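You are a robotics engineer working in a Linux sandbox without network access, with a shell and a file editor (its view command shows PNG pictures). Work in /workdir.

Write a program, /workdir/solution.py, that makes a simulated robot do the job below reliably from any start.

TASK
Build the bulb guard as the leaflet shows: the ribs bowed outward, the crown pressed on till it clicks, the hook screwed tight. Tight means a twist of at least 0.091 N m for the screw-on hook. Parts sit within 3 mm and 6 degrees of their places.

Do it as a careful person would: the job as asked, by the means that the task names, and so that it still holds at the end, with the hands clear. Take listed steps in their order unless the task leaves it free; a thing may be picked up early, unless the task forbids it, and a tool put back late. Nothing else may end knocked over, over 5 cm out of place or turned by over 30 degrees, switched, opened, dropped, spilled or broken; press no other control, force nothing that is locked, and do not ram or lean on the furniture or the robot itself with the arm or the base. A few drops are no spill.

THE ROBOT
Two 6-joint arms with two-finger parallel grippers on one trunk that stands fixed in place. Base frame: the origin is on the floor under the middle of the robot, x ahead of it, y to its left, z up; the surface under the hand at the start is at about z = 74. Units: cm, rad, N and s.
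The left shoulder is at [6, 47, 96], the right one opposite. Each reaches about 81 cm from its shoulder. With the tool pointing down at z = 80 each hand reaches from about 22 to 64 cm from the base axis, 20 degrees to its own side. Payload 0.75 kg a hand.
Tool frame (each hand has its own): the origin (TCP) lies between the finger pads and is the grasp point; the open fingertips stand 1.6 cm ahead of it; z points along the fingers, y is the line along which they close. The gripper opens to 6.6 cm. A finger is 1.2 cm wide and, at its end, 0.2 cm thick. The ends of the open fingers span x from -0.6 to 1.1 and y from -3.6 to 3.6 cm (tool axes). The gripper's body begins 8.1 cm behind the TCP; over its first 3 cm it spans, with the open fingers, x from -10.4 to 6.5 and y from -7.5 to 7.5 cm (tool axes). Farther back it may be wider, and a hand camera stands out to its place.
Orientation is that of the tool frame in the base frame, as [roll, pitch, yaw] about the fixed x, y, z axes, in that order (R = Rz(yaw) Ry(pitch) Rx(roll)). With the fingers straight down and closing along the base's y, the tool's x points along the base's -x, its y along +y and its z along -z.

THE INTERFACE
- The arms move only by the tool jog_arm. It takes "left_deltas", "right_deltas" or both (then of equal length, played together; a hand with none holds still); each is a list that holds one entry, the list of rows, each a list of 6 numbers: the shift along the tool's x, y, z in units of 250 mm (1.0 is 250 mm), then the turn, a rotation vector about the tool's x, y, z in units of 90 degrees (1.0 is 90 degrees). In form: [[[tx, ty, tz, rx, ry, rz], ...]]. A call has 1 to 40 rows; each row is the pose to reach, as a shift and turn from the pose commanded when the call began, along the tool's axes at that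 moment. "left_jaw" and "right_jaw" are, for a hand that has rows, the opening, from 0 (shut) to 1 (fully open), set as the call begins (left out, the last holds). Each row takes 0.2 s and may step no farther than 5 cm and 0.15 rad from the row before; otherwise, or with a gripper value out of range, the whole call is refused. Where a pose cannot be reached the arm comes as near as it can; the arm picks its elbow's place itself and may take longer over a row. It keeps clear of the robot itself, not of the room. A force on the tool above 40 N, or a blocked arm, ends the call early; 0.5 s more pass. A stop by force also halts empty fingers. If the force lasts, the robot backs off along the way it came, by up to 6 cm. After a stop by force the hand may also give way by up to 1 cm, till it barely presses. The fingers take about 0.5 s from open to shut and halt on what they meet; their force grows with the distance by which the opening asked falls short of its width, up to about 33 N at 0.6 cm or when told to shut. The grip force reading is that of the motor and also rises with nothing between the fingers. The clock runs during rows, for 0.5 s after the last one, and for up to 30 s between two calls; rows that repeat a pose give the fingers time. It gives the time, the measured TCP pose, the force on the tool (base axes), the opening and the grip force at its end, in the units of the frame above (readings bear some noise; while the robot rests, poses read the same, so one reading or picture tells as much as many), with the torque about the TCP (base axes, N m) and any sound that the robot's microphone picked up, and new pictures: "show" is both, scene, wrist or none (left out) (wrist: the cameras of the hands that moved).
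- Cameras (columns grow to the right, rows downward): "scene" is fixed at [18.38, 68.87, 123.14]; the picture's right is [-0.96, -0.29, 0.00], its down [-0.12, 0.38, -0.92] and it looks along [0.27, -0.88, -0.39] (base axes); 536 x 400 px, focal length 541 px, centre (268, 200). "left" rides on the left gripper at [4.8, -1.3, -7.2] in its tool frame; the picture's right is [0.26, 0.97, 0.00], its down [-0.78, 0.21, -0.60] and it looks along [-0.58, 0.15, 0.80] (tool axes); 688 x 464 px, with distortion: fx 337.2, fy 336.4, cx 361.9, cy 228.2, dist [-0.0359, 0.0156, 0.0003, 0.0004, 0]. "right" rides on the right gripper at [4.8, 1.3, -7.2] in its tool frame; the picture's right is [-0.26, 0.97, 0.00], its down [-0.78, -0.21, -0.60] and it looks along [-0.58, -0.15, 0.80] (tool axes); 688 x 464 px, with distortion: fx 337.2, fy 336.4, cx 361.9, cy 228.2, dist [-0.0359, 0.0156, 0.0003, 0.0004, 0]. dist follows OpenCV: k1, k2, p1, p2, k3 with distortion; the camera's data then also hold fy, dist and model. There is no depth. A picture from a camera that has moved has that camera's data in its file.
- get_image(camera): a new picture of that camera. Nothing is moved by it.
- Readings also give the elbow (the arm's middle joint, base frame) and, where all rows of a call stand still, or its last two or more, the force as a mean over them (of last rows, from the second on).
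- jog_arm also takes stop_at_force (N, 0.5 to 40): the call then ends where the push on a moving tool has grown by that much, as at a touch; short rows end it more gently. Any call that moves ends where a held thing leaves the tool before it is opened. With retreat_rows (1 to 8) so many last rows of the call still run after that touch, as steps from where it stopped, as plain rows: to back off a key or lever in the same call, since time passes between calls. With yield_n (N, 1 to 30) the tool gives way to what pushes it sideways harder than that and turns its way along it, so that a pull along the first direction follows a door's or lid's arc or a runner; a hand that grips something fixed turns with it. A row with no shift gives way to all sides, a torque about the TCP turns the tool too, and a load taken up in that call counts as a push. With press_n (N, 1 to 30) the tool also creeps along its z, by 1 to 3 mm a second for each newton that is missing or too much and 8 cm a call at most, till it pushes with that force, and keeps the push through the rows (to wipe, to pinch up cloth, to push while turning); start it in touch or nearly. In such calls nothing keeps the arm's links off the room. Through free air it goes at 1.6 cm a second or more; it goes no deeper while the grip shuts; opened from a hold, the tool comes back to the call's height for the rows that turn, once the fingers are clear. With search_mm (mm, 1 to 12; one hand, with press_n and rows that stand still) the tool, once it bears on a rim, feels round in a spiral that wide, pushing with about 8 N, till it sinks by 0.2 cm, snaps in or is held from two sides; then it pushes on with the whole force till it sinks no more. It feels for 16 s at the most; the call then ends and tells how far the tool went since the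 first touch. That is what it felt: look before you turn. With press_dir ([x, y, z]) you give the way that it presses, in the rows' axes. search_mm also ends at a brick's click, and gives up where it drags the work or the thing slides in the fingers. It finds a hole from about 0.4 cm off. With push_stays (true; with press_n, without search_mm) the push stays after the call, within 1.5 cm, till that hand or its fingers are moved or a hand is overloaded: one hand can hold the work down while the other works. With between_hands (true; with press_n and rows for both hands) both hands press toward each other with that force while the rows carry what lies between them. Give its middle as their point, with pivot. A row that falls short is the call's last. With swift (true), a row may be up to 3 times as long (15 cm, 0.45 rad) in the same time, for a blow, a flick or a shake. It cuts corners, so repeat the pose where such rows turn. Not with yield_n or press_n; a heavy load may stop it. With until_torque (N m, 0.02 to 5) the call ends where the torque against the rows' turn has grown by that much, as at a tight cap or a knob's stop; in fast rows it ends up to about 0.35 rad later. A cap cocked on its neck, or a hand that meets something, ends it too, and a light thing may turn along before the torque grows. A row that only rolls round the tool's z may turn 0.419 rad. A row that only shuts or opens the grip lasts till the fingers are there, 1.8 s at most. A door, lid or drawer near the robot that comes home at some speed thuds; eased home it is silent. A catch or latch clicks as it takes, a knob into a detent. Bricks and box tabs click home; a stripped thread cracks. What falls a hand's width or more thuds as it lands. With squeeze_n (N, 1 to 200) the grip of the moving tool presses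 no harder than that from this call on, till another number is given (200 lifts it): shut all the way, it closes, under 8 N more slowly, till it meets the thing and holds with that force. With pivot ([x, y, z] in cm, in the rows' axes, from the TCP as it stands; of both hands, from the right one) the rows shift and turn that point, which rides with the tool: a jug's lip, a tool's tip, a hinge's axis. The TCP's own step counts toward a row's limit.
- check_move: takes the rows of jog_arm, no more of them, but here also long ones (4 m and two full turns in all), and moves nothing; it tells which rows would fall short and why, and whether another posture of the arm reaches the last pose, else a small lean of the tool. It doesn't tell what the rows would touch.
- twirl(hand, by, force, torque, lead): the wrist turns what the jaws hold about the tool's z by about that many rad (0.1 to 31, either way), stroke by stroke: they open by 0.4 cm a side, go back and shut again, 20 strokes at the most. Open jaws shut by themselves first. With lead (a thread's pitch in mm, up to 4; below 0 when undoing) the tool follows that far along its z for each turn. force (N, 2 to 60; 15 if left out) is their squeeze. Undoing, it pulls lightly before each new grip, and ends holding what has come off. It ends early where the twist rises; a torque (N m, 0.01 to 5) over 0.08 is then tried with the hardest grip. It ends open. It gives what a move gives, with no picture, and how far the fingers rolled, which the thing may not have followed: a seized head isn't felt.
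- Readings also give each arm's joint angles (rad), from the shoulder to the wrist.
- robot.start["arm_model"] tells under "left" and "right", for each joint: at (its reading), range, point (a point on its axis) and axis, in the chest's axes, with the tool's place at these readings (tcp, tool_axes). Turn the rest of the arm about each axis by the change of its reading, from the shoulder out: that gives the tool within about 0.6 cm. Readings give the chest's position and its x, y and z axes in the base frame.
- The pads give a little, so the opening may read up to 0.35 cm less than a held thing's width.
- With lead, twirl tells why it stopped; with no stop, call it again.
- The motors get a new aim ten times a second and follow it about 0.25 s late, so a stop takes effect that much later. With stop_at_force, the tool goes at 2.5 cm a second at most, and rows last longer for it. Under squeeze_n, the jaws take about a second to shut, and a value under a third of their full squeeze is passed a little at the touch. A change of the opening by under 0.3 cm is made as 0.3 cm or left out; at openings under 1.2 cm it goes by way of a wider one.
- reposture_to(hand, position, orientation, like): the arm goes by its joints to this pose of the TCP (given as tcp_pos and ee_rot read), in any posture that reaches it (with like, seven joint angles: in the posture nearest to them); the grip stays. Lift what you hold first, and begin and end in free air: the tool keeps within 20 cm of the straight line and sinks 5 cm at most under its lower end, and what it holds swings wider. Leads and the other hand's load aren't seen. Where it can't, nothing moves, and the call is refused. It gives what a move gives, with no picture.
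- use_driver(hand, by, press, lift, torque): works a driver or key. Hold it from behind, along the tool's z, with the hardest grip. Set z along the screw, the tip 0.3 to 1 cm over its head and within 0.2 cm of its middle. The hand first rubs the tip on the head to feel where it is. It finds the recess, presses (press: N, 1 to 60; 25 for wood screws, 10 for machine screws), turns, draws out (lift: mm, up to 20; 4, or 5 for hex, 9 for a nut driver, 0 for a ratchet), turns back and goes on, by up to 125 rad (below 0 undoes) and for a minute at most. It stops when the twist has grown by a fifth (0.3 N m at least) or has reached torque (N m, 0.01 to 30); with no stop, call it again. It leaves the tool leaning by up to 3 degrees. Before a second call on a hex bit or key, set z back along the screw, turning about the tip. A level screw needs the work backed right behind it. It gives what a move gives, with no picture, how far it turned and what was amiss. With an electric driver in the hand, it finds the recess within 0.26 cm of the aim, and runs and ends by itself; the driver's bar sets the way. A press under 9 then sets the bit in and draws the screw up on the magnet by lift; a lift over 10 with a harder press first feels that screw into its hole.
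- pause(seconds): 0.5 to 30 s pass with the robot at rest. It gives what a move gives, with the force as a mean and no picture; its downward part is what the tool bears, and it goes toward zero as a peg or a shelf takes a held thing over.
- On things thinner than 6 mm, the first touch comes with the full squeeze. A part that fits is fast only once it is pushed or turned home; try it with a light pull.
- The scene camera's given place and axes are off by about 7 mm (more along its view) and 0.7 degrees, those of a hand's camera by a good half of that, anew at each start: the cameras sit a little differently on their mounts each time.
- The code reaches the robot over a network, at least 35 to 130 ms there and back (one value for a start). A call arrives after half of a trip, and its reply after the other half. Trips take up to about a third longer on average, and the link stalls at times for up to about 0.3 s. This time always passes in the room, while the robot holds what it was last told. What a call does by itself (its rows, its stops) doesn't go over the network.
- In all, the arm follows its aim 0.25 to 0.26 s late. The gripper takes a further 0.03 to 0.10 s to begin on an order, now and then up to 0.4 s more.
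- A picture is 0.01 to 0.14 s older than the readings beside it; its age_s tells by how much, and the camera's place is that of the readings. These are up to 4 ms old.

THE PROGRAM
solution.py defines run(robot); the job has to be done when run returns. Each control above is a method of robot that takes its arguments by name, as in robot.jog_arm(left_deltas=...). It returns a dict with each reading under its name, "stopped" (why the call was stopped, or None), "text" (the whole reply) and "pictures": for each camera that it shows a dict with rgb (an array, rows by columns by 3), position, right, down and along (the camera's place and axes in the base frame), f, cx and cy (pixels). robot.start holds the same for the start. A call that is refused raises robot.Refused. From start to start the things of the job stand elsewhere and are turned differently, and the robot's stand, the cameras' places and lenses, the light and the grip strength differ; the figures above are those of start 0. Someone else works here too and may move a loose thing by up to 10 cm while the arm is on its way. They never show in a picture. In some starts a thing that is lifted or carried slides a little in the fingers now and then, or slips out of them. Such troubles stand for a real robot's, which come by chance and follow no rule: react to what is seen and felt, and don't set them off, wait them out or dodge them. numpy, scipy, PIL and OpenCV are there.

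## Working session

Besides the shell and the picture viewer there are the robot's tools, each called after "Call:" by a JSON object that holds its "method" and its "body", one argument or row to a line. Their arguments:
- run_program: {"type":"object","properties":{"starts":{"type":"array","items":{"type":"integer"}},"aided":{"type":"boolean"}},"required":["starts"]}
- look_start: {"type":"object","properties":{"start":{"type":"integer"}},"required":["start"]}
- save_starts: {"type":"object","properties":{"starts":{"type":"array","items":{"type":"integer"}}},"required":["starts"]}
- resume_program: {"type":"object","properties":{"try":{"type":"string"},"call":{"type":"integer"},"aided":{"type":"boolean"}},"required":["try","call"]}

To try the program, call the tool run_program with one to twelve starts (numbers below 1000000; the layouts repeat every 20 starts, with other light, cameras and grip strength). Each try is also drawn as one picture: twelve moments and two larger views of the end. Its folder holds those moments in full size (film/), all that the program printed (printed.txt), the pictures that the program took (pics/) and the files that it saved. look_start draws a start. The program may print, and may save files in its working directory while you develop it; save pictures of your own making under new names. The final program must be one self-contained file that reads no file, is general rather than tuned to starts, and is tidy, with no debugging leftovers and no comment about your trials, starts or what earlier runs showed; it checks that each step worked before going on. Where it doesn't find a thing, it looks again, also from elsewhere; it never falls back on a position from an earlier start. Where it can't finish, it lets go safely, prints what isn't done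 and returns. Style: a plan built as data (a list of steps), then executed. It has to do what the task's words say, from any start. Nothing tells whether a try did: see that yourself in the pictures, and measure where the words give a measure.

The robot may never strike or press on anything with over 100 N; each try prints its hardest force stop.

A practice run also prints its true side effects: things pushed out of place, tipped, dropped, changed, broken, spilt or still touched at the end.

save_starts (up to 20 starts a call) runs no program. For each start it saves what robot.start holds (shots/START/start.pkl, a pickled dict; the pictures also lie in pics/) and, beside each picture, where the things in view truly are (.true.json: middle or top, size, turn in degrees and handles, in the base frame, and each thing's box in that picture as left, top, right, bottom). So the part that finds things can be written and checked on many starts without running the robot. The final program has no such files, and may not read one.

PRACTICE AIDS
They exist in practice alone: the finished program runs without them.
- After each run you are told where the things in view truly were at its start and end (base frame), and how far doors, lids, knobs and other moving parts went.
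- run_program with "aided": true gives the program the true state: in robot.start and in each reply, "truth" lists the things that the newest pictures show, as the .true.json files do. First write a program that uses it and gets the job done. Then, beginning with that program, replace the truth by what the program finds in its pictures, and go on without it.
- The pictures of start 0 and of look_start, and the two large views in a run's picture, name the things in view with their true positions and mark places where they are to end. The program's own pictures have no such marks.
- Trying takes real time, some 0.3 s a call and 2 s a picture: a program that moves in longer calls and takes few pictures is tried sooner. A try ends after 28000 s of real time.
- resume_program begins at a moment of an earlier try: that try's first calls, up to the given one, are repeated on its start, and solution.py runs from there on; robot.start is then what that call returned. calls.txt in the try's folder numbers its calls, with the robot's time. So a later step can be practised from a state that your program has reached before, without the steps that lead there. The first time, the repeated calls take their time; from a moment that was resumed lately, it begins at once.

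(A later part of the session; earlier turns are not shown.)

```bash
cd /workdir; cat src/g_job.py
```

```text
# ---------------------------------------------------------------- the job

# Heights over the collar's underside, and over the crown's.
BUSH_SEAT, RIB_SEAT, HOOP_SEAT, CROWN_SEAT, RIB_TOP = 0.4, 0.25, 7.02, 13.05, 14.05
BOSS_TOP, STUD_TOP = 2.53, 3.33
NUT_GRIP = 1.9  # the TCP's height over the hook's underside
SLOT_AZIMUTHS = (30, 90, 150, 210)  # in the order in which the left hand fills them; the right one mirrors it
PITCH = 0.14
OVER_STUD = upright((0, 0, CROWN_SEAT + STUD_TOP + NUT_GRIP + 1))
CROWN_RIM, HOOP_WALL = (3.2, 0, CROWN_SEAT + 0.62), (4.9, 0, HOOP_SEAT + 0.6)  # where fingertips go around them
JOSTLED, PINCHED = spread(0.05, yaw=0.5), spread(0.1, 0.05, 0.7, 1)
RUNNING, TIGHT = 0.11, 0.16  # N m as read at the wrist, where some of it is friction


def is_seated(offset):
    return offset[2] < 0.25


class Builder(Handler):
    def __init__(self, robot):
        super().__init__(robot)
        self.turner, self.steadier, self.rim = None, None, None

    def find_board(self):
        """Finds the jig board, and with it how each arm's readings differ from the truth."""
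        belief = self.belief
        for hand, arm in self.arms.items():
            arm.reposture(arm.joints_for(upright((30, 24 * SIDE[hand], 109))))
        before = belief.snapshot()
        for (x, y, z), hands in itertools.product([(37, 22, 107), (34, 16, 110), (41, 26, 108)], (HANDS, HANDS[::-1])):
            for hand in hands:
                arm = self.arms[hand]
                arm.follow([arm.joints_for(upright((x, y * SIDE[hand], z), 0, -20))], pace=3, opening=FULL_OPENING)
                arm.relax()
                picture = self.picture(hand)
                belief.fit([picture], without=belief.things(), rough=[([hand], 30)])
                if hand == hands[0]:
                    stances = [shift(z=76) @ about("z", yaw) for yaw in range(-15, 16, 3)]
                    grid = np.arange(30, 62.0), np.arange(-25, 26.0)
                    belief.put("board", None, belief.scan(picture, PROBES["board"], None, stances, *grid)[0][1],
                               spread(4, 1, 0, 5))
                    belief.put("holders", "board", np.eye(4), spread())
                    for name, spot in zip(RIBS, HOLDERS):
                        self.haunts[name] = {"board": shift(*spot) @ about("y", 3.2)}
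                        belief.put(name, "board", self.haunts[name]["board"], spread(0.03, 0.02, 1, 1))
                if agreement(belief.fit([picture], rough=[(belief.things(), 50)])) < 0.7:
                    belief.restore(before)
                    break
            else:
                return
        raise Trouble("the jig board was not found")

    def survey(self):
        belief = self.belief
        if "board" not in belief.things():
            self.find_board()
        for hand, y in (("left", 12), ("right", -12), ("left", 22), ("right", -22)):
            if self.view(hand, apply(belief.where("board"), (0, y, 0)), 34):
                self.look(hand)
                for name in LOOSE:
                    if name not in belief.things():
                        self.spot(name)
                self.rest(hand)
            if hand == "right" and not belief.missing:
                return
        self.recover()

    def in_the_way(self, site):
        return [name for name, distance in KEEP_AWAY.items() if self.belief.parent[name] == "board"
                and np.linalg.norm(self.belief.where(name, "board")[:2, 3] - site[:2, 3]) < distance]

    def move_collar(self, reach):
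        """Stands the collar, with all that is on it, at the site that leaves the hands the most reach."""
        board, here = self.belief.where("board"), self.belief.where("collar", "board")[:2, 3]

        def worth(site):
            return reach(board @ site) - 0.6 * len(self.in_the_way(site)) - 0.02 * np.linalg.norm(site[:2, 3] - here)

        if not self.holder("collar"):
            self.site = max((shift(x, y) for x in np.arange(-11.4, 0.1) for y in np.arange(-20, 20.1, 0.25)), key=worth)
            for name in sorted(self.in_the_way(self.site) + [arm.load for arm in self.arms.values() if arm.load],
                               key=lambda name: not self.holder(name)):
                if self.holder(name) or name in self.in_the_way(self.site):
                    self.park(name)
        self.put_down("collar", self.take("collar", turned(board @ self.site @ about("z", 30), 60))[1])
        self.restlessness["collar"] = JOSTLED

    def set_collar(self):
        """Stands the collar where both hands reach their slots from straight above."""
        def reach(place):
            slots = [arm.spare(place @ about("z", SIDE[hand] * azimuth) @ shift(SLOT_RADIUS, 0, 3.2) @ RIB_GRIP)
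                     for hand, arm in self.arms.items() for azimuth in SLOT_AZIMUTHS[:3]]
            return min(*slots, self.arms["right"].spare(place @ OVER_STUD) + 0.3, 2.5)

        self.move_collar(reach)

    def set_guard(self):
        """Moves the guard if the hand that is to turn the hook hardly reaches over it."""
        belief = self.belief
        hand = self.holder("hook") or max(HANDS, key=lambda hand: SIDE[hand] * belief.where("hook")[1, 3])

        def reach(place):
            return min(self.arms[hand].spare(place @ OVER_STUD), self.arms[OTHER[hand]].spare(place @ OVER_STUD) + 8, 3)

        if self.holder("collar") or reach(belief.where("collar")) < (0.3 if self.holder("hook") else 1.3):
            self.move_collar(reach)

    def is_fitted(self, name):
        return self.belief.parent[name] == "collar"

    def seat_for(self, name, onto, seats, most_lean=90):
        """Fetches a part; returns the hand and the seat, of those on the other thing, that suits its grip."""
        goals = [self.belief.where(onto) @ seat for seat in seats]
        hand, goal = self.fetch(name, goals, most_lean)
        return hand, next(seat for seat, other in zip(seats, goals) if other is goal)

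    def set_bush(self):
        if self.is_fitted("bush"):
            return
        _, seat = self.seat_for("bush", "collar", turned(shift(z=BUSH_SEAT), 30))
        self.bring("bush", "collar", seat, (3.0, 1.9))
        if not self.sink("bush", "collar", seat, COLLAR_TOP - BUSH_SEAT, range(10), is_seated):
            raise Trouble("the bush did not go into the collar")
        self.let_go("bush", "collar", seat, spread(0.03, 0.03, 0.3), 5.4)

    def seat_of(self, rib):
        return about("z", 60 * round(heading(self.belief.where(rib, "collar")) / 60)) @ shift(SLOT_RADIUS, 0, RIB_SEAT)

    def free_slot(self, hand):
        """The seat in the next empty slot on this hand's side."""
        taken = [heading(self.seat_of(rib)) for rib in RIBS if self.is_fitted(rib)]
        for azimuth in SLOT_AZIMUTHS + (270, 330):
            turn = 60 * round((SIDE[hand] * azimuth - heading(self.belief.where("collar"))) / 60)
            if all(abs(wrapped(turn - other)) > 30 for other in taken):
                return about("z", turn) @ shift(SLOT_RADIUS, 0, RIB_SEAT)

    def next_rib(self, loose):
        """The rib that is in hand; else one that has fallen, once it can be got at; else the next in its holder."""
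        for name in sorted(loose, key=lambda name: (not self.holder(name), not self.has_fallen(name))):
            with contextlib.suppress(NoGrip):
                if self.has_fallen(name):
                    self.take(name, [self.belief.where(name)])
                return name
        raise Trouble("a fallen rib lies where no hand gets at it")

    def set_rib(self, count):
        belief, loose = self.belief, [name for name in RIBS if not self.is_fitted(name)]
        if len(RIBS) - len(loose) >= count:
            return
        name = self.next_rib(loose)
        if self.is_held_across(name):
            self.hand_over(name)
        seat = self.free_slot(self.holder(name) or max(HANDS, key=lambda hand: SIDE[hand] * belief.where(name)[1, 3]))
        hand, _ = self.take(name, [belief.where("collar") @ seat])
        arm = self.arms[hand]
        for attempts in np.split(np.arange(24), 3):
            # Against plain wood the camera sees exactly where the rib's foot hangs.
            hanging = self.free_spot(name, [hand], 16) @ about("z", heading(belief.where(name, "board"))) @ shift(z=3)
            self.travel(hand, hanging @ belief.where(hand, name))
            belief.loosen(name, spread(0.05, 0.1, 1, 0.3))
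            self.check(name, "board", ())
            if attempts[0] or np.linalg.norm((belief.where(hand, name) - RIB_GRIP)[:3, 3]) > 0.7:
                self.feel_foot(name)
            self.bring(name, "collar", seat, (3.0, 2.1))
            if self.sink(name, "collar", seat, COLLAR_TOP - RIB_SEAT, attempts, is_seated, coax=3):
                self.draw_collar_back(name, seat)
                return self.let_go(name, "collar", seat @ about("y", 2.7), spread(0.03, 0.03, 1.5, 1.5), 1.9)
            arm.move(shift(z=1.8) @ arm.tool, pace=0.7)
        raise Trouble(f"the {name} did not go into its slot")

    def feel_foot(self, rib):
        """Touches a hanging rib down on the board, to learn how far it has slid in the fingers."""
        belief, arm = self.belief, self.arms[self.holder(rib)]
        arm.move(shift(z=1.2 - belief.where(rib, "board")[2, 3]) @ arm.tool, pace=0.5)
        for _ in range(8):
            foot = apply(arm.tool, arm.point)
            arm.nudge(foot - (0, 0, 0.4), pace=0.2, free=False)
            if apply(arm.tool, arm.point)[2] > foot[2] - 0.1:
                break
        self.check(rib, "board", ())
        debug("felt", belief.where(rib, "board")[2, 3], belief.where(arm.hand, rib)[:3, 3] - RIB_GRIP[:3, 3], show=True)  # DEBUG
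        belief.loosen(rib, spread(0.05, 0.5, 1, 0.3))
        belief.touches(rib, "board")
        arm.move(shift(z=3) @ arm.tool, pace=0.7)
        self.check(rib, "board", ())

    def draw_collar_back(self, rib, seat):
        """Slides the collar back to its site by the rib that the hand still holds in it."""
        belief, arm = self.belief, self.arms[self.holder(rib)]
        stray = np.r_[(belief.where("board") @ self.site - belief.where("collar"))[:2, 3], 0]
        if 0.8 < np.linalg.norm(stray) < 3:
            arm.move(shift(*stray) @ arm.tool, pace=0.3, free=False)
            belief.put("collar", "board", flat(belief.where(rib, "board") @ inverse(seat)), spread(0.2, yaw=2))
            arm.nudge((belief.where("collar") @ seat)[:3, 3] - (0, 0, 0.1), pace=0.2, free=False)
            self.check(rib, "collar", ())
            debug("drawn", stray, belief.where(rib, "collar")[:3, 3] - seat[:3, 3], (belief.where("board") @ self.site - belief.where("collar"))[:2, 3])  # DEBUG

    def set_hoop(self):
        belief = self.belief
        if self.is_fitted("hoop"):
            return
        hand, over = self.seat_for("hoop", "collar", turned(shift(z=RIB_TOP - 0.8) @ about("z", 30), 60))
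        x, y = (over @ belief.where(hand, "hoop"))[:2, 3]
        seat = about("z", heading(over) - wrapped(np.arctan2(y, x) / DEG - 30, 60)) @ shift(z=HOOP_SEAT)
        self.bring("hoop", "collar", seat, np.array([RIB_TOP + 1.5, 12.2, 10.8, 10.0]) - HOOP_SEAT)
        for name in RIBS:
            belief.put(name, "collar", self.seat_of(name) @ about("y", 0.7), spread(0.03, 0.03, 1.5, 1.5))
        self.let_go("hoop", "collar", seat, spread(0.1, 0.15, 1.5), 1.0)

    def lean_of(self, rib):
        """How far a fitted rib leans outward, in degrees."""
        return untwist(inverse(self.seat_of(rib)) @ self.belief.local[rib])[4] / DEG

    def gap_at(self, rib):
        """How far the hoop stands off a fitted rib."""
        return apply(self.belief.where("hoop", rib), (0, 0, 0.7))[0] + 5.55 - 2.42

    def raise_hoop(self, rib):
        """Frees a rib whose ledge is caught inside the hoop, by raising the hoop a little with the next rib."""
        belief = self.belief
        beside = [other for other in RIBS if 30 < abs(heading(belief.where(other, rib))) < 90]
        _, hand, other = max((self.best_grip(hand, other, GRASP["rib"].grips, [belief.where(other)])[0], hand, other)
                             for hand in HANDS for other in beside)
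        arm = self.arms[hand]
        self.rest(OTHER[hand])
        self.close_on(hand, other, RIB_GRIP)
        low = apply(arm.tool, TIP)
        for height in (0.55, 0.0):
            arm.settle(low + (0, 0, height), 0.18, 4)
            debug("raise", hand, other, apply(arm.tool, TIP) - low, show=True)  # DEBUG
        arm.nudge(low - (0, 0, 0.2), pace=0.2, free=False)
        arm.grip(1.9)
        arm.move(shift(z=4) @ arm.tool, 2 * LEAN, pace=0.7)
        return arm

    def spread_ribs(self, arm, rib):
        """Pushes this rib and the opposite one out against the hoop, by opening the fingers between their tips."""
        belief = self.belief
        grip = min((about("z", heading(self.seat_of(rib))) @ pinch((0, 0, RIB_TOP - 0.75), yaw) for yaw in (90, -90)),
                   key=lambda grip: abs(arm.chain.solve(belief.where("collar") @ grip, arm.angles)[0][5]))
        self.travel(arm.hand, shift(z=2.5) @ belief.where("collar") @ grip, 3.5)
        for _ in range(2):
            self.look(arm.hand)
            arm.move(belief.where("collar") @ grip, pace=0.7)
            arm.settle(apply(belief.where("collar") @ grip, TIP), 0.07)
        debug("spread", apply(inverse(belief.where("collar") @ grip) @ arm.tool, TIP) - TIP, show=True)  # DEBUG
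        for opening in (4.6, 5.0, 5.35, 5.7, 3.5):
            arm.grip(opening)
        arm.move(shift(z=2.5) @ arm.tool, 2 * LEAN, pace=0.7)

    def true_ribs(self):
        """Sets right any rib that the hoop has left leaning in."""
        belief, arm = self.belief, self.upper_first()[-1]
        for _ in range(7):
            self.view(arm.hand, apply(belief.where("collar"), (0, 0, 10)), 21, steeps=(75, 65, 55, 45))
            self.look(arm.hand)
            caught, leaning = max(RIBS, key=self.gap_at), min(RIBS, key=self.lean_of)
            debug("leans", np.array([self.lean_of(rib) for rib in RIBS]), "gaps", np.array([self.gap_at(rib) for rib in RIBS]), belief.local["hoop"][:3, 3], show=self.lean_of(leaning) < -0.8 or _)  # DEBUG
            if self.gap_at(caught) > 0.46:
                arm = self.raise_hoop(caught)
            elif self.lean_of(leaning) < -0.8:
                self.spread_ribs(arm, leaning)
            else:
                return
            for name in RIBS:
                belief.loosen(name, spread(tip=1.5, yaw=1))
            belief.loosen("hoop", spread(0.15, 0.05, 1))
            belief.loosen("collar", 2 * JOSTLED)

    def watch(self, hand, height):
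        """Turns a free hand's camera on the guard at this height."""
        if not self.view(hand, apply(self.belief.where("collar"), (0, 0, height)), 25, steeps=(20, 30, 10, 40, 50)):
            raise Trouble(f"the {hand} camera cannot see the guard")

    def set_crown(self):
        belief = self.belief
        if self.clicked:
            return
        hand, seat = self.seat_for("crown", "collar", turned(shift(z=CROWN_SEAT), 30))
        arm, cameras = self.arms[hand], [OTHER[hand]]

        def rib_tops():
            return np.mean([apply(inverse(seat) @ belief.local[rib], (0.48, 0, 13.8))[:2] for rib in RIBS], 0)

        self.bring("crown", "collar", seat, (2.6,))
        self.watch(OTHER[hand], RIB_TOP - 3)
        self.restlessness.update({rib: spread(tip=0.4) for rib in RIBS})
        self.bring("crown", "collar", seat, (2.5, 1.8), cameras)
        self.heard = ""
        if not self.sink("crown", "collar", seat, RIB_TOP - CROWN_SEAT, range(8),
                         lambda offset: offset[2] < 0.45 and np.linalg.norm(offset[:2]) < 0.35, rib_tops, cameras):
            raise Trouble("the crown did not go over the ribs' tips")
        for force in (6, 12, 12, 18, 18):
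            for _ in range(3):
                if "snap" not in self.heard and np.linalg.norm(belief.where("crown", "collar")[:2, 3]) > 0.12:
                    arm.settle(apply(belief.where("collar"), (0, 0, CROWN_SEAT + 0.25)), 0.08)
                    self.check("crown", "collar", cameras)
                    debug("crown centred", belief.where("crown", "collar")[:3, 3] - seat[:3, 3], untwist(inverse(seat) @ belief.where("crown", "collar"))[3:] / DEG)  # DEBUG
            arm.push(force)
            debug("crown press", force, self.heard, belief.where("crown", "collar")[:3, 3] - seat[:3, 3])  # DEBUG
            if "snap" in self.heard:
                break
        else:
            raise Trouble("the crown did not click")
        self.clicked = True
        for rib in RIBS:
            belief.put(rib, "collar", self.seat_of(rib), spread(0.03, 0.03, 0.5, 1))
            self.restlessness.pop(rib)
        belief.loosen("collar", 3 * JOSTLED)
        self.let_go("crown", "collar", seat, spread(0.05, 0.05, 0.3), 4.0)

    def way_in(self, hand, at, slants, part, toward=(0, 0)):
        """The worth and pose, in the collar's frame, of the best grip on a part from the side and between two ribs."""
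        arm, room, guard = self.arms[hand], self.obstacles(hand, [part]), self.belief.where("collar")

        def worth(grip):
            tools = [guard @ grip @ shift(z=back) for back in (0, -5)]
            angles = [arm.joints_for(tool) for tool in tools]
            if any(q is None for q in angles):
                return -np.inf
            return (min(*map(arm.room, angles), 2) + min(*map(room.for_body, tools), 3)
                    + 2 * min(room.for_fingers(tools[0], 2.8), 1) - 0.3 * abs(angles[0][3])
                    + apply(grip, TIP)[:2] @ toward)

        ways = [about("z", gap) @ shift(*at) @ about("z", askew) @ about("y", -slant) @ about("x", side)
                @ pinch((0, 0, 0), 0, -90)
                for gap in range(30, 360, 60) for askew in (0, 12, -12, 24, -24) for slant in slants for side in (90, -90)]
        return max(((worth(grip), grip) for grip in ways), key=lambda way: way[0])

    def come_in(self, hand, grip):
        """Brings a hand's open fingers in to this grip, looking on the way."""
        belief = self.belief
        self.travel(hand, belief.where("collar") @ grip @ shift(z=-5), 2.8)
        for back in (2, 0):
            if not self.look(*HANDS).get("collar", False):
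                self.lose("collar", "is not where it was")
            self.arms[hand].move(belief.where("collar") @ grip @ shift(z=-back), pace=1.0)

    def reach_rim(self, hand):
        self.rest(hand)
        _, self.rim = self.way_in(hand, CROWN_RIM, (0,), "crown")
        self.come_in(hand, self.rim)
        self.restlessness["collar"] = PINCHED

    def pinch_rim(self, hand):
        arm = self.arms[hand]
        self.look(*HANDS)
        arm.settle(apply(self.belief.where("collar") @ self.rim, TIP), 0.12)
        arm.grip(0.0, rows=5)
        self.steadier = hand
        self.check_rim()

    def check_rim(self):
        if not 0.9 < self.arms[self.steadier].opening < 1.4:
            self.belief.loosen("collar", NUDGED)
            self.let_rim_go(levelled=False)
            raise Trouble("the steadying hand does not have the crown's rim")

    def level_guard(self, within):
        """Moves the hand on the crown's rim till the guard stands flat, to so many degrees."""
        belief, hand = self.belief, self.steadier
        for _ in range(5):
            standing = flat(belief.where("collar", "board"))
            debug("level", untwist(inverse(standing) @ belief.where("collar", "board")) / spread(1, 1, 1, 1), belief.local["hoop"][:2, 3], "call", self.n)  # DEBUG
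            if tilt(belief.where("collar", "board")) < within:
                return
            self.arms[hand].move(belief.where("board") @ standing @ belief.where(hand, "collar"), pace=0.15, free=False)
            belief.put("collar", "board", standing, spread(0.25, 0.1, 1.5, 1.5))
            self.look(*HANDS)

    def let_rim_go(self, levelled=True):
        """Opens the steadying hand on a guard that stands flat: one that dropped back would toss its hoop."""
        try:
            if levelled:
                self.look(*HANDS)
                self.level_guard(0.6)
        finally:
            self.arms[self.steadier].grip(3.2)
            self.steadier = None

    def back_off(self, arm):
        if arm.hand == self.steadier:
            self.let_rim_go()
        super().back_off(arm)

    def has_bitten(self, arm):
        """Lifts the hook a little; says whether the guard hangs from it."""
        belief, hand = self.belief, arm.hand
        self.let_rim_go(levelled=False)
        self.look(*HANDS)
        standing, held = belief.where("collar", "board"), belief.where("collar", hand)
        low, gap = belief.where("hook")[:3, 3], belief.where("hook", "crown")[2, 3]
        arm.settle(low + [0, 0, 0.65], 0.2)
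        rise = belief.where("hook")[2, 3] - low[2]
        self.pictures = [self.picture(camera) for camera in HANDS]
        seen = self.which("collar", "board", [standing, belief.where(hand, "board") @ held], spread(0.15, 0.15, 1, 1))
        debug("pull", seen, rise, gap, belief.where("hook", "crown")[2, 3], show=True)  # DEBUG
        if seen is None or belief.where("hook", "crown")[2, 3] - gap > rise / 2:
            return False
        arm.settle(low, 0.15)
        belief.put("collar", "board", flat(standing), spread(0.2, 0.1, 1, 2))
        return True

    def straighten_hook(self, hand):
        """Sets a hook down again that does not lie along the axis about which the hand rolls."""
        held = self.belief.where("hook", hand)
        if np.linalg.norm(held[:2, 3] - (0.1, 0)) > 0.3 or tilt(held) < 175:
            debug("askew", held[:3, 3], tilt(held), show=True)  # DEBUG
            self.recover()
            self.rest(OTHER[hand])
            self.park("hook")
            raise Trouble("the hook sat askew in the fingers")

    def start_hook(self):
        """Sets the hook on the steadied crown's stud and turns it till the thread bites."""
        belief = self.belief
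        self.set_guard()
        if not self.holder("hook"):
            self.find("hook")
            debug("hook yaw", heading(belief.where("hook", "board")))  # DEBUG
        hand, seat = self.seat_for("hook", "crown", turned(shift(z=STUD_TOP - 1.5), 30), most_lean=0)
        arm = self.arms[hand]
        self.straighten_hook(hand)
        angles = arm.chain.solve(belief.where("crown") @ seat @ belief.where(hand, "hook"), arm.angles)[0]
        seat = seat @ shift(z=1.5) @ about("z", (angles @ arm.chain.roll + 2.6) / DEG)
        self.bring("hook", "crown", seat, (1.8,))
        self.reach_rim(OTHER[hand])
        for _ in range(4):
            self.pinch_rim(OTHER[hand])
            self.bring("hook", "crown", seat, (0.9,), [OTHER[hand]])
            self.straighten_hook(hand)
            self.sink("hook", "crown", seat, 0.0, range(3),
                      lambda offset: offset[2] < 0.15 and np.linalg.norm(offset[:2]) < 0.2, cameras=[OTHER[hand]])
            stroke = min(5.2, 2.9 - arm.rolled)
            arm.screw(stroke, force=4)
            self.look(*HANDS)
            debug("rolled", (inverse(seat) @ belief.where("hook", "crown"))[:3, 3], tilt(belief.where("hook", "crown")), self.heard)  # DEBUG
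            if self.has_bitten(arm):
                self.turner = hand
                self.restlessness.pop("hook")
                return self.note_hook(STUD_TOP - PITCH / 2, belief.where("hook", hand))
            arm.roll(-stroke, 0.3)
        raise Trouble("the hook's thread did not bite")

    def note_hook(self, height, held):
        turn = about("z", heading(self.belief.where(self.turner, "crown") @ held))
        self.belief.put("hook", "crown", shift(z=height) @ turn, spread(0.02, 0.1, 0.3, 8))

    def turn_hook(self, arm):
        """Rolls the hand to the end of its stroke; says whether the hook came tight on the way.

        It turns quickly while the twist is low, and by small steps once that rises.
        """
        twists = []
        while arm.rolled < 2.9:
            twists.append(arm.inch(0.08))
            if twists[-1] > TIGHT and np.maximum(np.subtract(twists, RUNNING), 0).sum() > 0.32:
                debug("twists", np.array(twists), show=True)  # DEBUG
                return True
            if len(twists) > 1 and max(twists[-2:]) < RUNNING:
                debug("twists", np.array(twists), arm.rolled)  # DEBUG
                if arm.rolled > 2.1 or not arm.roll(2.2 - arm.rolled, 0.1, until_torque=0.1):
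                    break
                twists = []
        return False

    def regrip_hook(self, arm, height):
        """Opens the fingers, rolls them back and shuts them again on the nut, which stands at this height."""
        belief = self.belief
        arm.grip(5.0)
        arm.roll(-np.pi, 0.4)
        self.look(arm.hand)
        self.level_guard(2.0)
        nut = apply(belief.where("crown"), (0, 0, height + NUT_GRIP - PITCH / 4))
        goal = upright(nut, heading(arm.tool) + 180)
        debug("regrip", untwist(inverse(arm.tool) @ goal) / spread(1, 1, 1, 1))  # DEBUG
        if tilt(inverse(goal) @ arm.tool) > 1.0:
            arm.move(goal, pace=0.5)
        arm.settle(nut + arm.tool[:3, :3] @ TIP, 0.15)
        arm.grip(0.0, rows=4)

    def tighten_hook(self):
        """Runs the hook down by half turns while the other hand steadies the crown."""
        belief, hand = self.belief, self.turner
        arm, grasp = self.arms[hand], GRASP["hook"]
        if arm.opening > grasp.widest:
            self.close_on(hand, "hook", max((grip for grip, lean in grasp.grips if not lean),
                                            key=lambda grip: (belief.where("hook", hand) @ grip)[0, 0]))
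            self.reach_rim(OTHER[hand])
        self.pinch_rim(OTHER[hand])
        height = belief.local["hook"][2, 3]
        for _ in range(18):
            self.check_rim()
            if arm.rolled > 1.0:
                self.regrip_hook(arm, height)
                height = max(height - PITCH / 2, BOSS_TOP)
            if not self.opening_suits(hand, "hook"):
                raise Trouble("the fingers have lost the hook's nut")
            held = belief.where("hook", hand)
            if self.turn_hook(arm):
                debug("strokes", _, arm.opening, show=True)  # DEBUG
                arm.relax()
                belief.loosen("collar", spread(0.3, 0.1, 1.5, 8))
                return self.note_hook(BOSS_TOP, held)
            self.note_hook(height, held)
        raise Trouble("the hook did not come tight")

    def release(self, arm):
        """Opens a hand, over a free place if it carries a part, and takes it clear."""
        if arm.load:
            self.shed(arm.load)
        if arm.hand == self.steadier:
            self.let_rim_go()
        else:
            arm.grip(arm.opening + 2.5)
        if self.obstacles(arm.hand).clearance(arm.tool, arm.opening) < 2.5:
            arm.move(arm.tool @ shift(z=-5.5), 5 * LEAN, pace=1.0)

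    def withdraw(self):
        arms = self.upper_first()
        for arm in arms:
            self.release(arm)
        for arm in arms:
            self.rest(arm.hand)

    def give_up(self):
        """Lets go of everything as gently as it still can be done."""
        for arm in self.upper_first() if "board" in self.belief.things() else ():
            try:
                self.back_off(arm)
                self.release(arm)
                self.rest(arm.hand)
            except (Trouble, self.robot.Refused) as trouble:
                print(f"the {arm.hand} hand could not be taken clear: {trouble}")

    def lift_hoop(self, rib):
        """Lets a rib under the crown fall back outward, by raising the hoop near it on one fingertip."""
        belief = self.belief
        ways = {hand: self.way_in(hand, HOOP_WALL, (15, 25), "hoop", self.seat_of(rib)[:2, 0] / 2) for hand in HANDS}
        hand = max(HANDS, key=lambda hand: ways[hand][0])
        arm, grip = self.arms[hand], ways[hand][1]
        self.come_in(hand, grip)
        self.look(hand)
        for height in (0, 0.7, 1.25, 0.6, 0):
            arm.settle(apply(belief.where("collar") @ grip, TIP) + (0, 0, height), 0.15)
            debug("lift", hand, height, apply(belief.where(hand, "collar"), TIP), apply(grip, TIP), "rib at", heading(self.seat_of(rib)), show=height > 1)  # DEBUG
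        arm.move(arm.tool @ shift(z=-5), 2 * LEAN, pace=1.0)
        self.rest(hand)

    def inspect(self):
        """Looks from both sides whether the guard stands on the board with every part in its place."""
        belief, shown = self.belief, set()
        belief.put("collar", "board", flat(belief.local["collar"]), spread(0.3, yaw=3))
        self.restlessness["collar"] = JOSTLED
        belief.put("hoop", "collar", shift(z=HOOP_SEAT), spread(0.1, 0.1, 1))
        for rib in RIBS:
            belief.put(rib, "collar", self.seat_of(rib), spread(0.03, 0.03, 1.5, 1.5))
        for hand in HANDS:
            if self.view(hand, apply(belief.where("collar"), (0, 0, 9)), 26, steeps=(35, 45, 25, 55)):
                shown |= {name for name, right in self.look(hand).items() if right}
                debug("inspect", {n: round(float(v[0]), 2) for n, v in self.seen.items()}, belief.local["hook"][2, 3])  # DEBUG
                self.rest(hand)
        leaning = min(RIBS, key=self.lean_of)
        debug("leans", np.array([self.lean_of(rib) for rib in RIBS]), belief.local["hoop"][:3, 3], tilt(belief.local["hoop"]), show=True)  # DEBUG
        if self.lean_of(leaning) < -1.5:
            self.lift_hoop(leaning)
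            raise Trouble(f"the {leaning} leaned in")
        if not shown >= set(belief.family("collar")):
            raise Trouble("not seen in place: " + ", ".join(sorted(set(belief.family("collar")) - shown)))
```

```bash
cd /workdir; cat src/f_hands.py
```

```text
# ---------------------------------------------------------------- handling parts

SIDE = {"left": 1, "right": -1}
OTHER = {"left": "right", "right": "left"}
LOOSE = ("collar", "crown", "hoop", "bush", "hook")
IN_HAND = np.array([0.01, 0.003, 0.02, 0.05 * DEG, 0.05 * DEG, 0.1 * DEG])
GRIPPED = np.array([0.1, 0.2, 0.05, 2 * DEG, 1 * DEG, 2 * DEG])
RADIUS = {"collar": 3.9, "bush": 2.5, "hoop": 5.9, "crown": 4.3, "hook": 1.7, "rib": 0.0}
KEEP_AWAY = {"bush": 7.5, "hoop": 13.0, "crown": 14.5, "hook": 14.0}  # from where the guard is built
VANTAGES = [(30, (58, 48, 70, 35), (0, 30, -30, 60)), (36, (75, 62, 50), (50, -50, 0))]  # distance, steeps, sides


class NoGrip(Trouble):
    """No hand can take a part in a way that suits its goal."""


def pinch(at, yaw, lean=0.0):
    """The tool pose with the fingertips at this point, leaning about the line along which they close."""
    return upright(at, yaw, lean) @ shift(*-TIP)


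def grips(at, every, yaws=(0,)):
    """Tool poses all around a part, each with its lean."""
    return [(about("z", turn) @ shift(z=0.008 * abs(lean)) @ pinch(at, yaw, lean), abs(lean))
            for turn in range(0, 360, every) for yaw in yaws for lean in (0, 8, -8, 16, -16, 26, -26)]


def side_grips(points, every, slants):
    """Tool poses all around a part's length, slanted by so much from its axis."""
    return [(shift(*at) @ about("z", turn) @ about("y", slant) @ pinch((0, 0, -0.25), yaw), abs(slant - slants[0]))
            for at in points for turn in range(0, 360, every) for slant in slants for yaw in (0, 180)]


def turned(place, every):
    return [place @ about("z", turn) for turn in range(0, 360, every)]


def flat(local):
    return shift(*local[:2, 3]) @ about("z", heading(local))


# What the opening may read in a hold, how far the fingers open for it, and the grips in the part's frame.
Grasp = namedtuple("Grasp", "narrowest widest opening grips")
RIB_GRIP = pinch((0.75, 0, 11.2), 0)
GRASP = {"collar": Grasp(1.45, 1.95, 3.6, grips((3.0, 0, 0.45), 30, (90, -90))),
         "bush": Grasp(3.65, 4.2, 5.8, grips((0, 0, 1.7), 30)),
         "rib": Grasp(0.65, 1.15, 3.0, [(RIB_GRIP, 0)]),
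         "hoop": Grasp(0.12, 0.55, 2.4, grips((5.74, 0, 0.5), 60, (90, -90))),
         "crown": Grasp(2.0, 2.5, 4.2, grips((0, 0, 1.45), 30)),
         "hook": Grasp(2.15, 2.7, 4.6, grips((-0.24, 0, 0.22), 180)),
         "guard": Grasp(2.0, 2.5, 4.2, grips((0, 0, 14.5), 30)),
         "lying rib": Grasp(0.2, 1.15, 2.4, side_grips([(2.2, 0, 8.1), (0, 0, 1.5)], 90, (90, 105, 120)))}


class Handler(Cell):
    """Finds parts, picks them up and sets them down."""

    def __init__(self, robot):
        super().__init__(robot)
        self.site, self.clicked = np.eye(4), False
        self.haunts = {}  # for each part, the places from or to which it has been carried

    def upper_first(self):
        return sorted(self.arms.values(), key=lambda arm: -arm.tool[2, 3])

    def aside(self, hand):
        goal = upright((26, 28 * SIDE[hand], self.belief.where("board")[2, 3] + 27), -25 * SIDE[hand])
        if np.linalg.norm(self.arms[hand].tool[:3, 3] - goal[:3, 3]) > 4:
            self.travel(hand, goal)

    def rest(self, hand):
        if not self.arms[hand].load:
            self.aside(hand)

    def view(self, hand, target, distance, steeps=(80, 65, 50), sides=(0, 30, -30, 60, -60)):
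        """Brings a free hand's camera to where it sees this point ahead of its fingertips."""
        arm, room = self.arms[hand], self.obstacles(hand)
        aim = self.mounts[hand] @ about("x", 17)
        outward = np.arctan2(*(target - arm.chain.points[0])[1::-1]) / DEG
        for steep, side in itertools.product(steeps, sides):
            camera = shift(*target) @ about("z", outward + side - 90) @ about("x", -90 - steep) @ shift(z=-distance)
            goal = camera @ about("z", 180) @ inverse(aim)
            if room.clearance(goal, FULL_OPENING) > 3 and arm.joints_for(goal) is not None:
                self.travel(hand, goal, FULL_OPENING)
                return True
        return False

    def lose(self, name, why):
        self.belief.missing.add(name)
        raise Trouble(f"the {name} {why}")

    def spot_lying(self, rib, hand, target):
        """Searches for a rib that lies near this point, in the newest picture and two from other sides."""
        belief, pictures = self.belief, self.pictures
        for side in (1, -1):
            former = f"former camera {side}"
            belief.put(former, pictures[0].camera, np.eye(4), spread())
            belief.attach(former, "board", spread())
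            pictures[0].camera = former
            if self.view(hand, target, 27, (50, 60, 40), side * np.array([55, 70, 40, 25])):
                self.look(hand)
                pictures = self.pictures + pictures
        self.pictures = pictures
        poses = belief.lying_ribs(pictures) if len(pictures) > 1 else []
        return self.which(rib, "board", poses, TUMBLED / 2, 0.75, 6) is not None

    def find(self, name):
        """Looks for a part, first where it was last known and then all along the board."""
        belief = self.belief
        near = np.clip(belief.where(name, "board")[:2, 3], (-8, -30), (8, 30)) if name in belief.local else (0, 0)
        spots = sorted(itertools.product((-7, 7), (-28, -10, 10, 28)), key=lambda spot: abs(spot[1] - near[1]))
        for number, (x, y) in enumerate([near, near] + spots):
            target = apply(belief.where("board"), (x, y, 2))
            free = [hand for hand in (HANDS if target[1] >= 0 else HANDS[::-1]) if not self.arms[hand].load]
            hand = free[-1] if number == 1 and abs(target[1]) < 12 else free[0]
            self.rest(OTHER[hand])
            if self.view(hand, target, *VANTAGES[number % 2]):
                self.look(hand)
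                if (any(self.which(name, parent, [local], spread(0.15, 0.3, 3, 3), 0.75, 8) is not None
                        for parent, local in self.haunts.get(name, {}).items())
                        or (self.spot_lying(name, hand, target) if name in RIBS else self.spot(name, propped=True))):
                    debug("found", name, belief.parent[name], belief.local[name][:3, 3], tilt(belief.local[name]), "view", number, show=True)  # DEBUG
                    return
        raise Trouble(f"the {name} is nowhere to be seen")

    def back_off(self, arm):
        """Opens a hand unless it carries a part, and draws it away from what it is close to."""
        name = arm.load
        if name:
            arm.grip(0.0)
        if name and arm.opening < 0.12:
            self.disown(name)
        if not arm.load:
            arm.grip(arm.opening + 1.0)
        if abs(arm.rolled) > 2.95:
            arm.roll(-0.15 * np.sign(arm.rolled), 0.15)
        for _ in range(3):
            if self.obstacles(arm.hand).clearance(arm.tool, arm.opening) < 1.2:
                arm.move(shift(z=1.5) @ arm.tool if arm.load else arm.tool @ shift(z=-2), 5 * LEAN, pace=0.7)

    def disown(self, name):
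        self.belief.put(name, "board", flat(self.belief.where(name, "board")), spread())
        self.belief.missing.add(name)
        self.restlessness.pop(name, None)

    def recover(self):
        """Gets the hands clear and finds again what has gone astray."""
        belief = self.belief
        if "board" not in belief.things():
            return
        for arm in self.upper_first():
            self.back_off(arm)
            name = arm.load
            if name and not (self.look(arm.hand).get(name, True) and self.is_held_well(name)):
                self.shed(name)
        if "collar" in belief.things() and not self.holder("collar"):
            belief.put("collar", "board", flat(belief.local["collar"]), spread(0.3, yaw=3))
        for name in sorted(belief.missing, key=lambda name: name != "collar"):
            self.find(name)

    def has_fallen(self, name):
        return name in RIBS and not self.holder(name) and tilt(self.belief.where(name)) > 45

    def is_held_across(self, name):
        return name in RIBS and self.holder(name) and apply(inverse(self.belief.local[name]), TIP)[2] < 9.5

    def is_held_well(self, name):
        return self.is_held_across(name) or (tilt(self.belief.local[name]) > 140
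                                             and self.opening_suits(self.holder(name), name))

    def grasp(self, name):
        if name == "collar" and self.clicked:
            return GRASP["guard"]
        return GRASP["lying rib" if self.has_fallen(name) else kind(name)]

    def opening_suits(self, hand, name):
        return self.grasp(name).narrowest < self.arms[hand].opening < self.grasp(name).widest

    def best_grip(self, hand, name, candidates, goals):
        """The worth, grip and goal that best suit both the part where it is and the part at that goal."""
        arm, here = self.arms[hand], self.belief.where(name)
        room = self.obstacles(hand, [*self.belief.family(name), OTHER[hand]])

        def worth(tool):
            if arm.spare(shift(z=2.5) @ tool) < -0.8 or tool[2, 2] > -0.5:
                return -np.inf
            body = min(room.for_body(shift(z=z) @ tool) for z in (0, 3))
            fingers = room.for_fingers(tool, self.grasp(name).opening)
            q = arm.joints_for(shift(z=2.5) @ tool, lean=LEAN) if body > 0.8 and fingers > 0.15 else None
            if q is None:
                return -np.inf
            return min(body, 4) + 3 * min(fingers, 1) + min(arm.room(q), 2 * arm.spare(tool) - 1, 2.5) - 0.3 * abs(q[5])

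        ranked = sorted(((0 if self.holder(name) else worth(here @ grip) - lean / 8), k)
                        for k, (grip, lean) in enumerate(candidates))
        best = (-np.inf, None, None)
        for at_start, k in ranked[::-1]:
            if at_start + 8.5 <= best[0] or np.isinf(at_start):
                break
            for goal in goals:
                total = at_start + worth(goal @ candidates[k][0])
                if total > best[0]:
                    best = (total, candidates[k][0], goal)
        return best

    def take(self, name, goals, most_lean=90):
        """Picks a part up with the hand and grip that suit one of its goals best; returns hand and goal."""
        belief, hand = self.belief, self.holder(name)
        if hand:
            options = {hand: self.best_grip(hand, name, [(belief.where(hand, name), 0)], goals)}
        else:
            candidates = [(grip, lean) for grip, lean in self.grasp(name).grips if lean <= most_lean]
            options = {hand: self.best_grip(hand, name, candidates, goals) for hand in HANDS}
        hand = max(options, key=lambda hand: options[hand][0])
        _, grip, goal = options[hand]
        if grip is None:
            raise NoGrip(f"no hand has a grip on the {name}")
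        if not self.holder(name):
            self.rest(OTHER[hand])
            self.close_on(hand, name, grip)
            self.haunts.setdefault(name, {}).setdefault(belief.parent[name], belief.local[name])
            belief.attach(name, hand, GRIPPED)
            self.restlessness[name] = IN_HAND
            self.arms[hand].move(shift(z=2.5) @ self.arms[hand].tool, 2 * LEAN, pace=0.7)
            self.look(hand)
        return hand, goal

    def fetch(self, name, goals, most_lean=90):
        """Takes a part; one that lies awkwardly is first set down at a better place."""
        try:
            return self.take(name, goals, most_lean)
        except NoGrip:
            self.park(name)
            return self.take(name, goals, most_lean)

    def close_on(self, hand, name, grip):
        """Comes down on a part, looking on the way, and shuts the fingers on it."""
        arm, belief = self.arms[hand], self.belief
        hover = max(z for z in (2.5, 4.0, 6.0) if z == 2.5 or arm.spare(shift(z=z) @ belief.where(name) @ grip) > 1)
        for height in (hover, 2.4, 0.0):
            goal = shift(z=height) @ belief.where(name) @ grip
            if height == hover:
                self.travel(hand, goal, self.grasp(name).opening)
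            else:
                arm.move(goal, pace=1.0)
                arm.settle(apply(goal, TIP), 0.15)
            if not self.look(hand).get(name, height == 0):
                if self.holder(name):
                    raise Trouble(f"the {hand} camera does not see the {name} in the other hand")
                self.lose(name, "is not where it was")
        arm.settle(apply(belief.where(name) @ grip, TIP), 0.15)
        arm.grip(0.0, rows=5)
        if not self.opening_suits(hand, name):
            raise Trouble(f"the {hand} hand did not get the {name} (opening {arm.opening} cm)")

    def hand_over(self, name):
        """Holds a rib up, so that the other hand can take it by its top."""
        belief, giver = self.belief, self.arms[self.holder(name)]
        taker, held = self.arms[OTHER[giver.hand]], belief.where(giver.hand, name)
        self.rest(taker.hand)
        room = self.obstacles(giver.hand, [taker.hand])

        def worth(place):
            given = giver.joints_for(place @ held)
            taken = None if given is None else taker.joints_for(shift(z=6) @ place @ RIB_GRIP)
            if taken is None:
                return -np.inf
            clear = min(room.clearance(place @ held, 3), room.for_body(place @ held @ shift(z=-8)))
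            return min(giver.room(given), taker.room(taken), clear, 4) - abs(given[3])

        height = belief.where("board")[2, 3] + 12
        place = max((shift(x, y * SIDE[giver.hand], height) @ about("z", turn)
                     for x in (30, 35, 40) for y in (-6, 6, 12, 18) for turn in range(0, 360, 20)), key=worth)
        self.travel(giver.hand, place @ held)
        self.look(giver.hand)
        belief.loosen(giver.hand, spread(0.5, 0.5, 1, 1))
        self.close_on(taker.hand, name, RIB_GRIP)
        belief.attach(name, taker.hand, GRIPPED)
        giver.grip(2.6)
        giver.move(giver.tool @ shift(z=-4), pace=1.0)
        self.aside(taker.hand)
        self.aside(giver.hand)

    def bring(self, name, onto, seat, heights, cameras=()):
        """Brings a held part to these heights over its seat on another thing, looking at each of them."""
        belief, hand = self.belief, self.holder(name)
        arm = self.arms[hand]
        if onto != "board":
            self.haunts[name][onto] = seat
        for height in heights:
            goal = shift(z=height) @ belief.where(onto) @ seat @ belief.where(hand, name)
            if np.linalg.norm(untwist(inverse(arm.tool) @ goal) * (1, 1, 1, 10, 10, 10)) > 3.8:
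                self.travel(hand, goal)
            else:
                arm.move(goal, pace=1.0)
                arm.settle(apply(goal, arm.point))
            self.check(name, onto, cameras)

    def check(self, name, onto, cameras):
        """Looks whether a held part, and what it is to go on, are as believed."""
        seen, base = self.look(self.holder(name), *cameras), self.belief.root(onto)
        if not (seen.get(name, True) and self.opening_suits(self.holder(name), name)):
            raise Trouble(f"the {name} has shifted in the fingers")
        if base != "board" and not seen.get(base, True):
            self.lose(base, "is not where it was")

    def sink(self, name, onto, seat, depth, attempts, is_home, mouth=lambda: 0, cameras=(), coax=0):
        """Touches a held part down lightly around an opening, so far over its seat, till it is home.

        A part that keeps catching in the opening's mouth is coaxed with a wiggle under this force.
        """
        belief, hand = self.belief, self.holder(name)
        arm = self.arms[hand]

        def place(x, y, z):
            return belief.where(onto) @ seat @ shift(x, y, z)

        def offset():
            return (inverse(seat) @ belief.where(name, onto))[:3, 3]

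        # An arm that is held up by what it touches slides away from its shoulder.
        outward = (place(0, 0, 0)[:3, 3] - arm.chain.points[1]) @ place(0, 0, 0)[:3, :2]
        slides, stalls = [0.15 * outward / np.linalg.norm(outward)], 0
        for attempt in itertools.count(attempts[0]):
            reached = min(offset()[2], depth)
            if reached < depth - 0.3 and stalls < 2:
                aim, stalls = np.zeros(2), stalls + 1
                arm.move(place(0, 0, reached - 0.3) @ belief.where(hand, name), pace=0.2, free=False)
            elif attempt > attempts[-1]:
                return False
            else:
                around = 0.02 * np.sqrt(attempt) * np.array([np.cos(2.4 * attempt), np.sin(2.4 * attempt)])
                aim, stalls, reached = mouth() + around - 0.6 * np.mean(slides, 0), 0, depth
                arm.move(place(*aim, depth + 0.4) @ belief.where(hand, name), pace=0.5, free=False)
                arm.settle(place(*aim, depth + 0.3)[:3, 3])
            first = aim  # DEBUG
            while reached > -0.1:
                arm.nudge(place(*aim, max(reached - 0.35, -0.2))[:3, 3], pace=0.2, free=False)
                if offset()[2] > reached - 0.15:
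                    break
                reached = offset()[2]
                aim = aim * (reached > depth - 0.3)
            landed = offset()  # DEBUG
            self.check(name, onto, cameras)
            debug("sink", name, hand, attempt, "aim", first, "landed", landed, "seen", offset(), "tilt", untwist(inverse(seat) @ belief.where(name, onto))[3:] / DEG, "mouth", mouth(), "call", self.n)  # DEBUG
            if offset()[2] > depth - 0.3:
                slides.append(np.clip(offset()[:2] - aim, -0.3, 0.3))
                if coax and attempt > 1 and np.abs(offset()[:2]).max() < 0.15:
                    before = belief.where(onto)[:2, 3]  # DEBUG
                    arm.push(coax, wiggle=0.05)
                    belief.loosen(onto, spread(0.2, yaw=2))
                    self.check(name, onto, cameras)
                    debug("coaxed", offset(), "moved", belief.where(onto)[:2, 3] - before)  # DEBUG
            if is_home(offset()):
                return True

    def let_go(self, name, parent, local, sigma, opening):
        """Opens the hand on a part that now rests at this pose, draws back and looks whether it does."""
        belief, hand = self.belief, self.holder(name)
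        arm = self.arms[hand]
        arm.grip(opening)
        self.restlessness.pop(name)
        belief.put(name, parent, local, sigma)
        top = max(apply(belief.where(other), MESHES[kind(other)].cloud)[:, 2].max()
                  for other in belief.family(belief.root(name)))
        arm.move(shift(z=max(top + 1.0 - apply(arm.tool, TIP)[2], 3.0)) @ arm.tool, 4 * LEAN, pace=1.0)
        if not self.look(hand).get(name, False):
            self.lose(name, "is not where it was let go")

    def put_down(self, name, goal):
        """Stands a held part on the board."""
        arm, belief = self.arms[self.holder(name)], self.belief
        seat = inverse(belief.where("board")) @ goal
        self.bring(name, "board", seat, (2.4, 0.6))
        arm.nudge((belief.where("board") @ seat)[:3, 3] - (0, 0, 0.2), pace=0.3, free=False)
        self.let_go(name, "board", flat(belief.where(name, "board")), spread(0.15, yaw=2), arm.opening + 1.6)

    def free_spot(self, name, hands, height=9.0, inset=3.0):
        """A place on the board for a part: near it, free, and within easy reach of one of these hands."""
        belief, radius = self.belief, RADIUS[kind(name)]
        board, here = belief.where("board"), belief.where(name, "board")[:2, 3]
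        others = np.vstack([apply(belief.where(other, "board"), MESHES[kind(other)].cloud)
                            for other in belief.things() if other not in (name, "board")])
        low, tall = cKDTree(others[:, :2]), cKDTree(np.vstack([others[others[:, 2] > 8, :2], [[99, 99]]]))

        def worth(spot):
            reach = max(self.arms[hand].spare(board @ upright((*spot, height))) for hand in hands)
            margins = (low.query(spot)[0] - radius - 2, tall.query(spot)[0] - (8 if radius else 4), reach - 1.5,
                       np.linalg.norm(spot - self.site[:2, 3]) - KEEP_AWAY.get(name, 0), 1.5)
            return min(margins) - 0.03 * np.linalg.norm(spot - here)

        spots = itertools.product(*[np.arange(radius + inset - half, half - radius - inset) for half in BOARD_HALF])
        return board @ shift(*max(np.array(list(spots)), key=worth))

    def park(self, name):
        """Moves a part to a free place on the board."""
        spot = self.free_spot(name, [self.holder(name)] if self.holder(name) else HANDS)
        self.put_down(name, self.take(name, turned(spot, 30))[1])

    def shed(self, name):
        """Lets a part go just over a free place, however it hangs in the fingers."""
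        belief, hand = self.belief, self.holder(name)
        arm, place = self.arms[hand], belief.where(name)
        lowest = apply(place, MESHES[kind(name)].cloud)[:, 2].min()
        spot = self.free_spot(name, [hand], arm.tool[2, 3] - lowest + 3, 11 if name in RIBS else 4)
        self.travel(hand, shift(*spot[:3, 3] - (*place[:2, 3], lowest - 2.5)) @ arm.tool)
        arm.move(shift(z=-2.1) @ arm.tool, pace=0.4, free=False)
        arm.grip(arm.opening + 1.6)
        self.disown(name)
        arm.move(shift(z=6) @ arm.tool, 5 * LEAN, pace=1.0)
```

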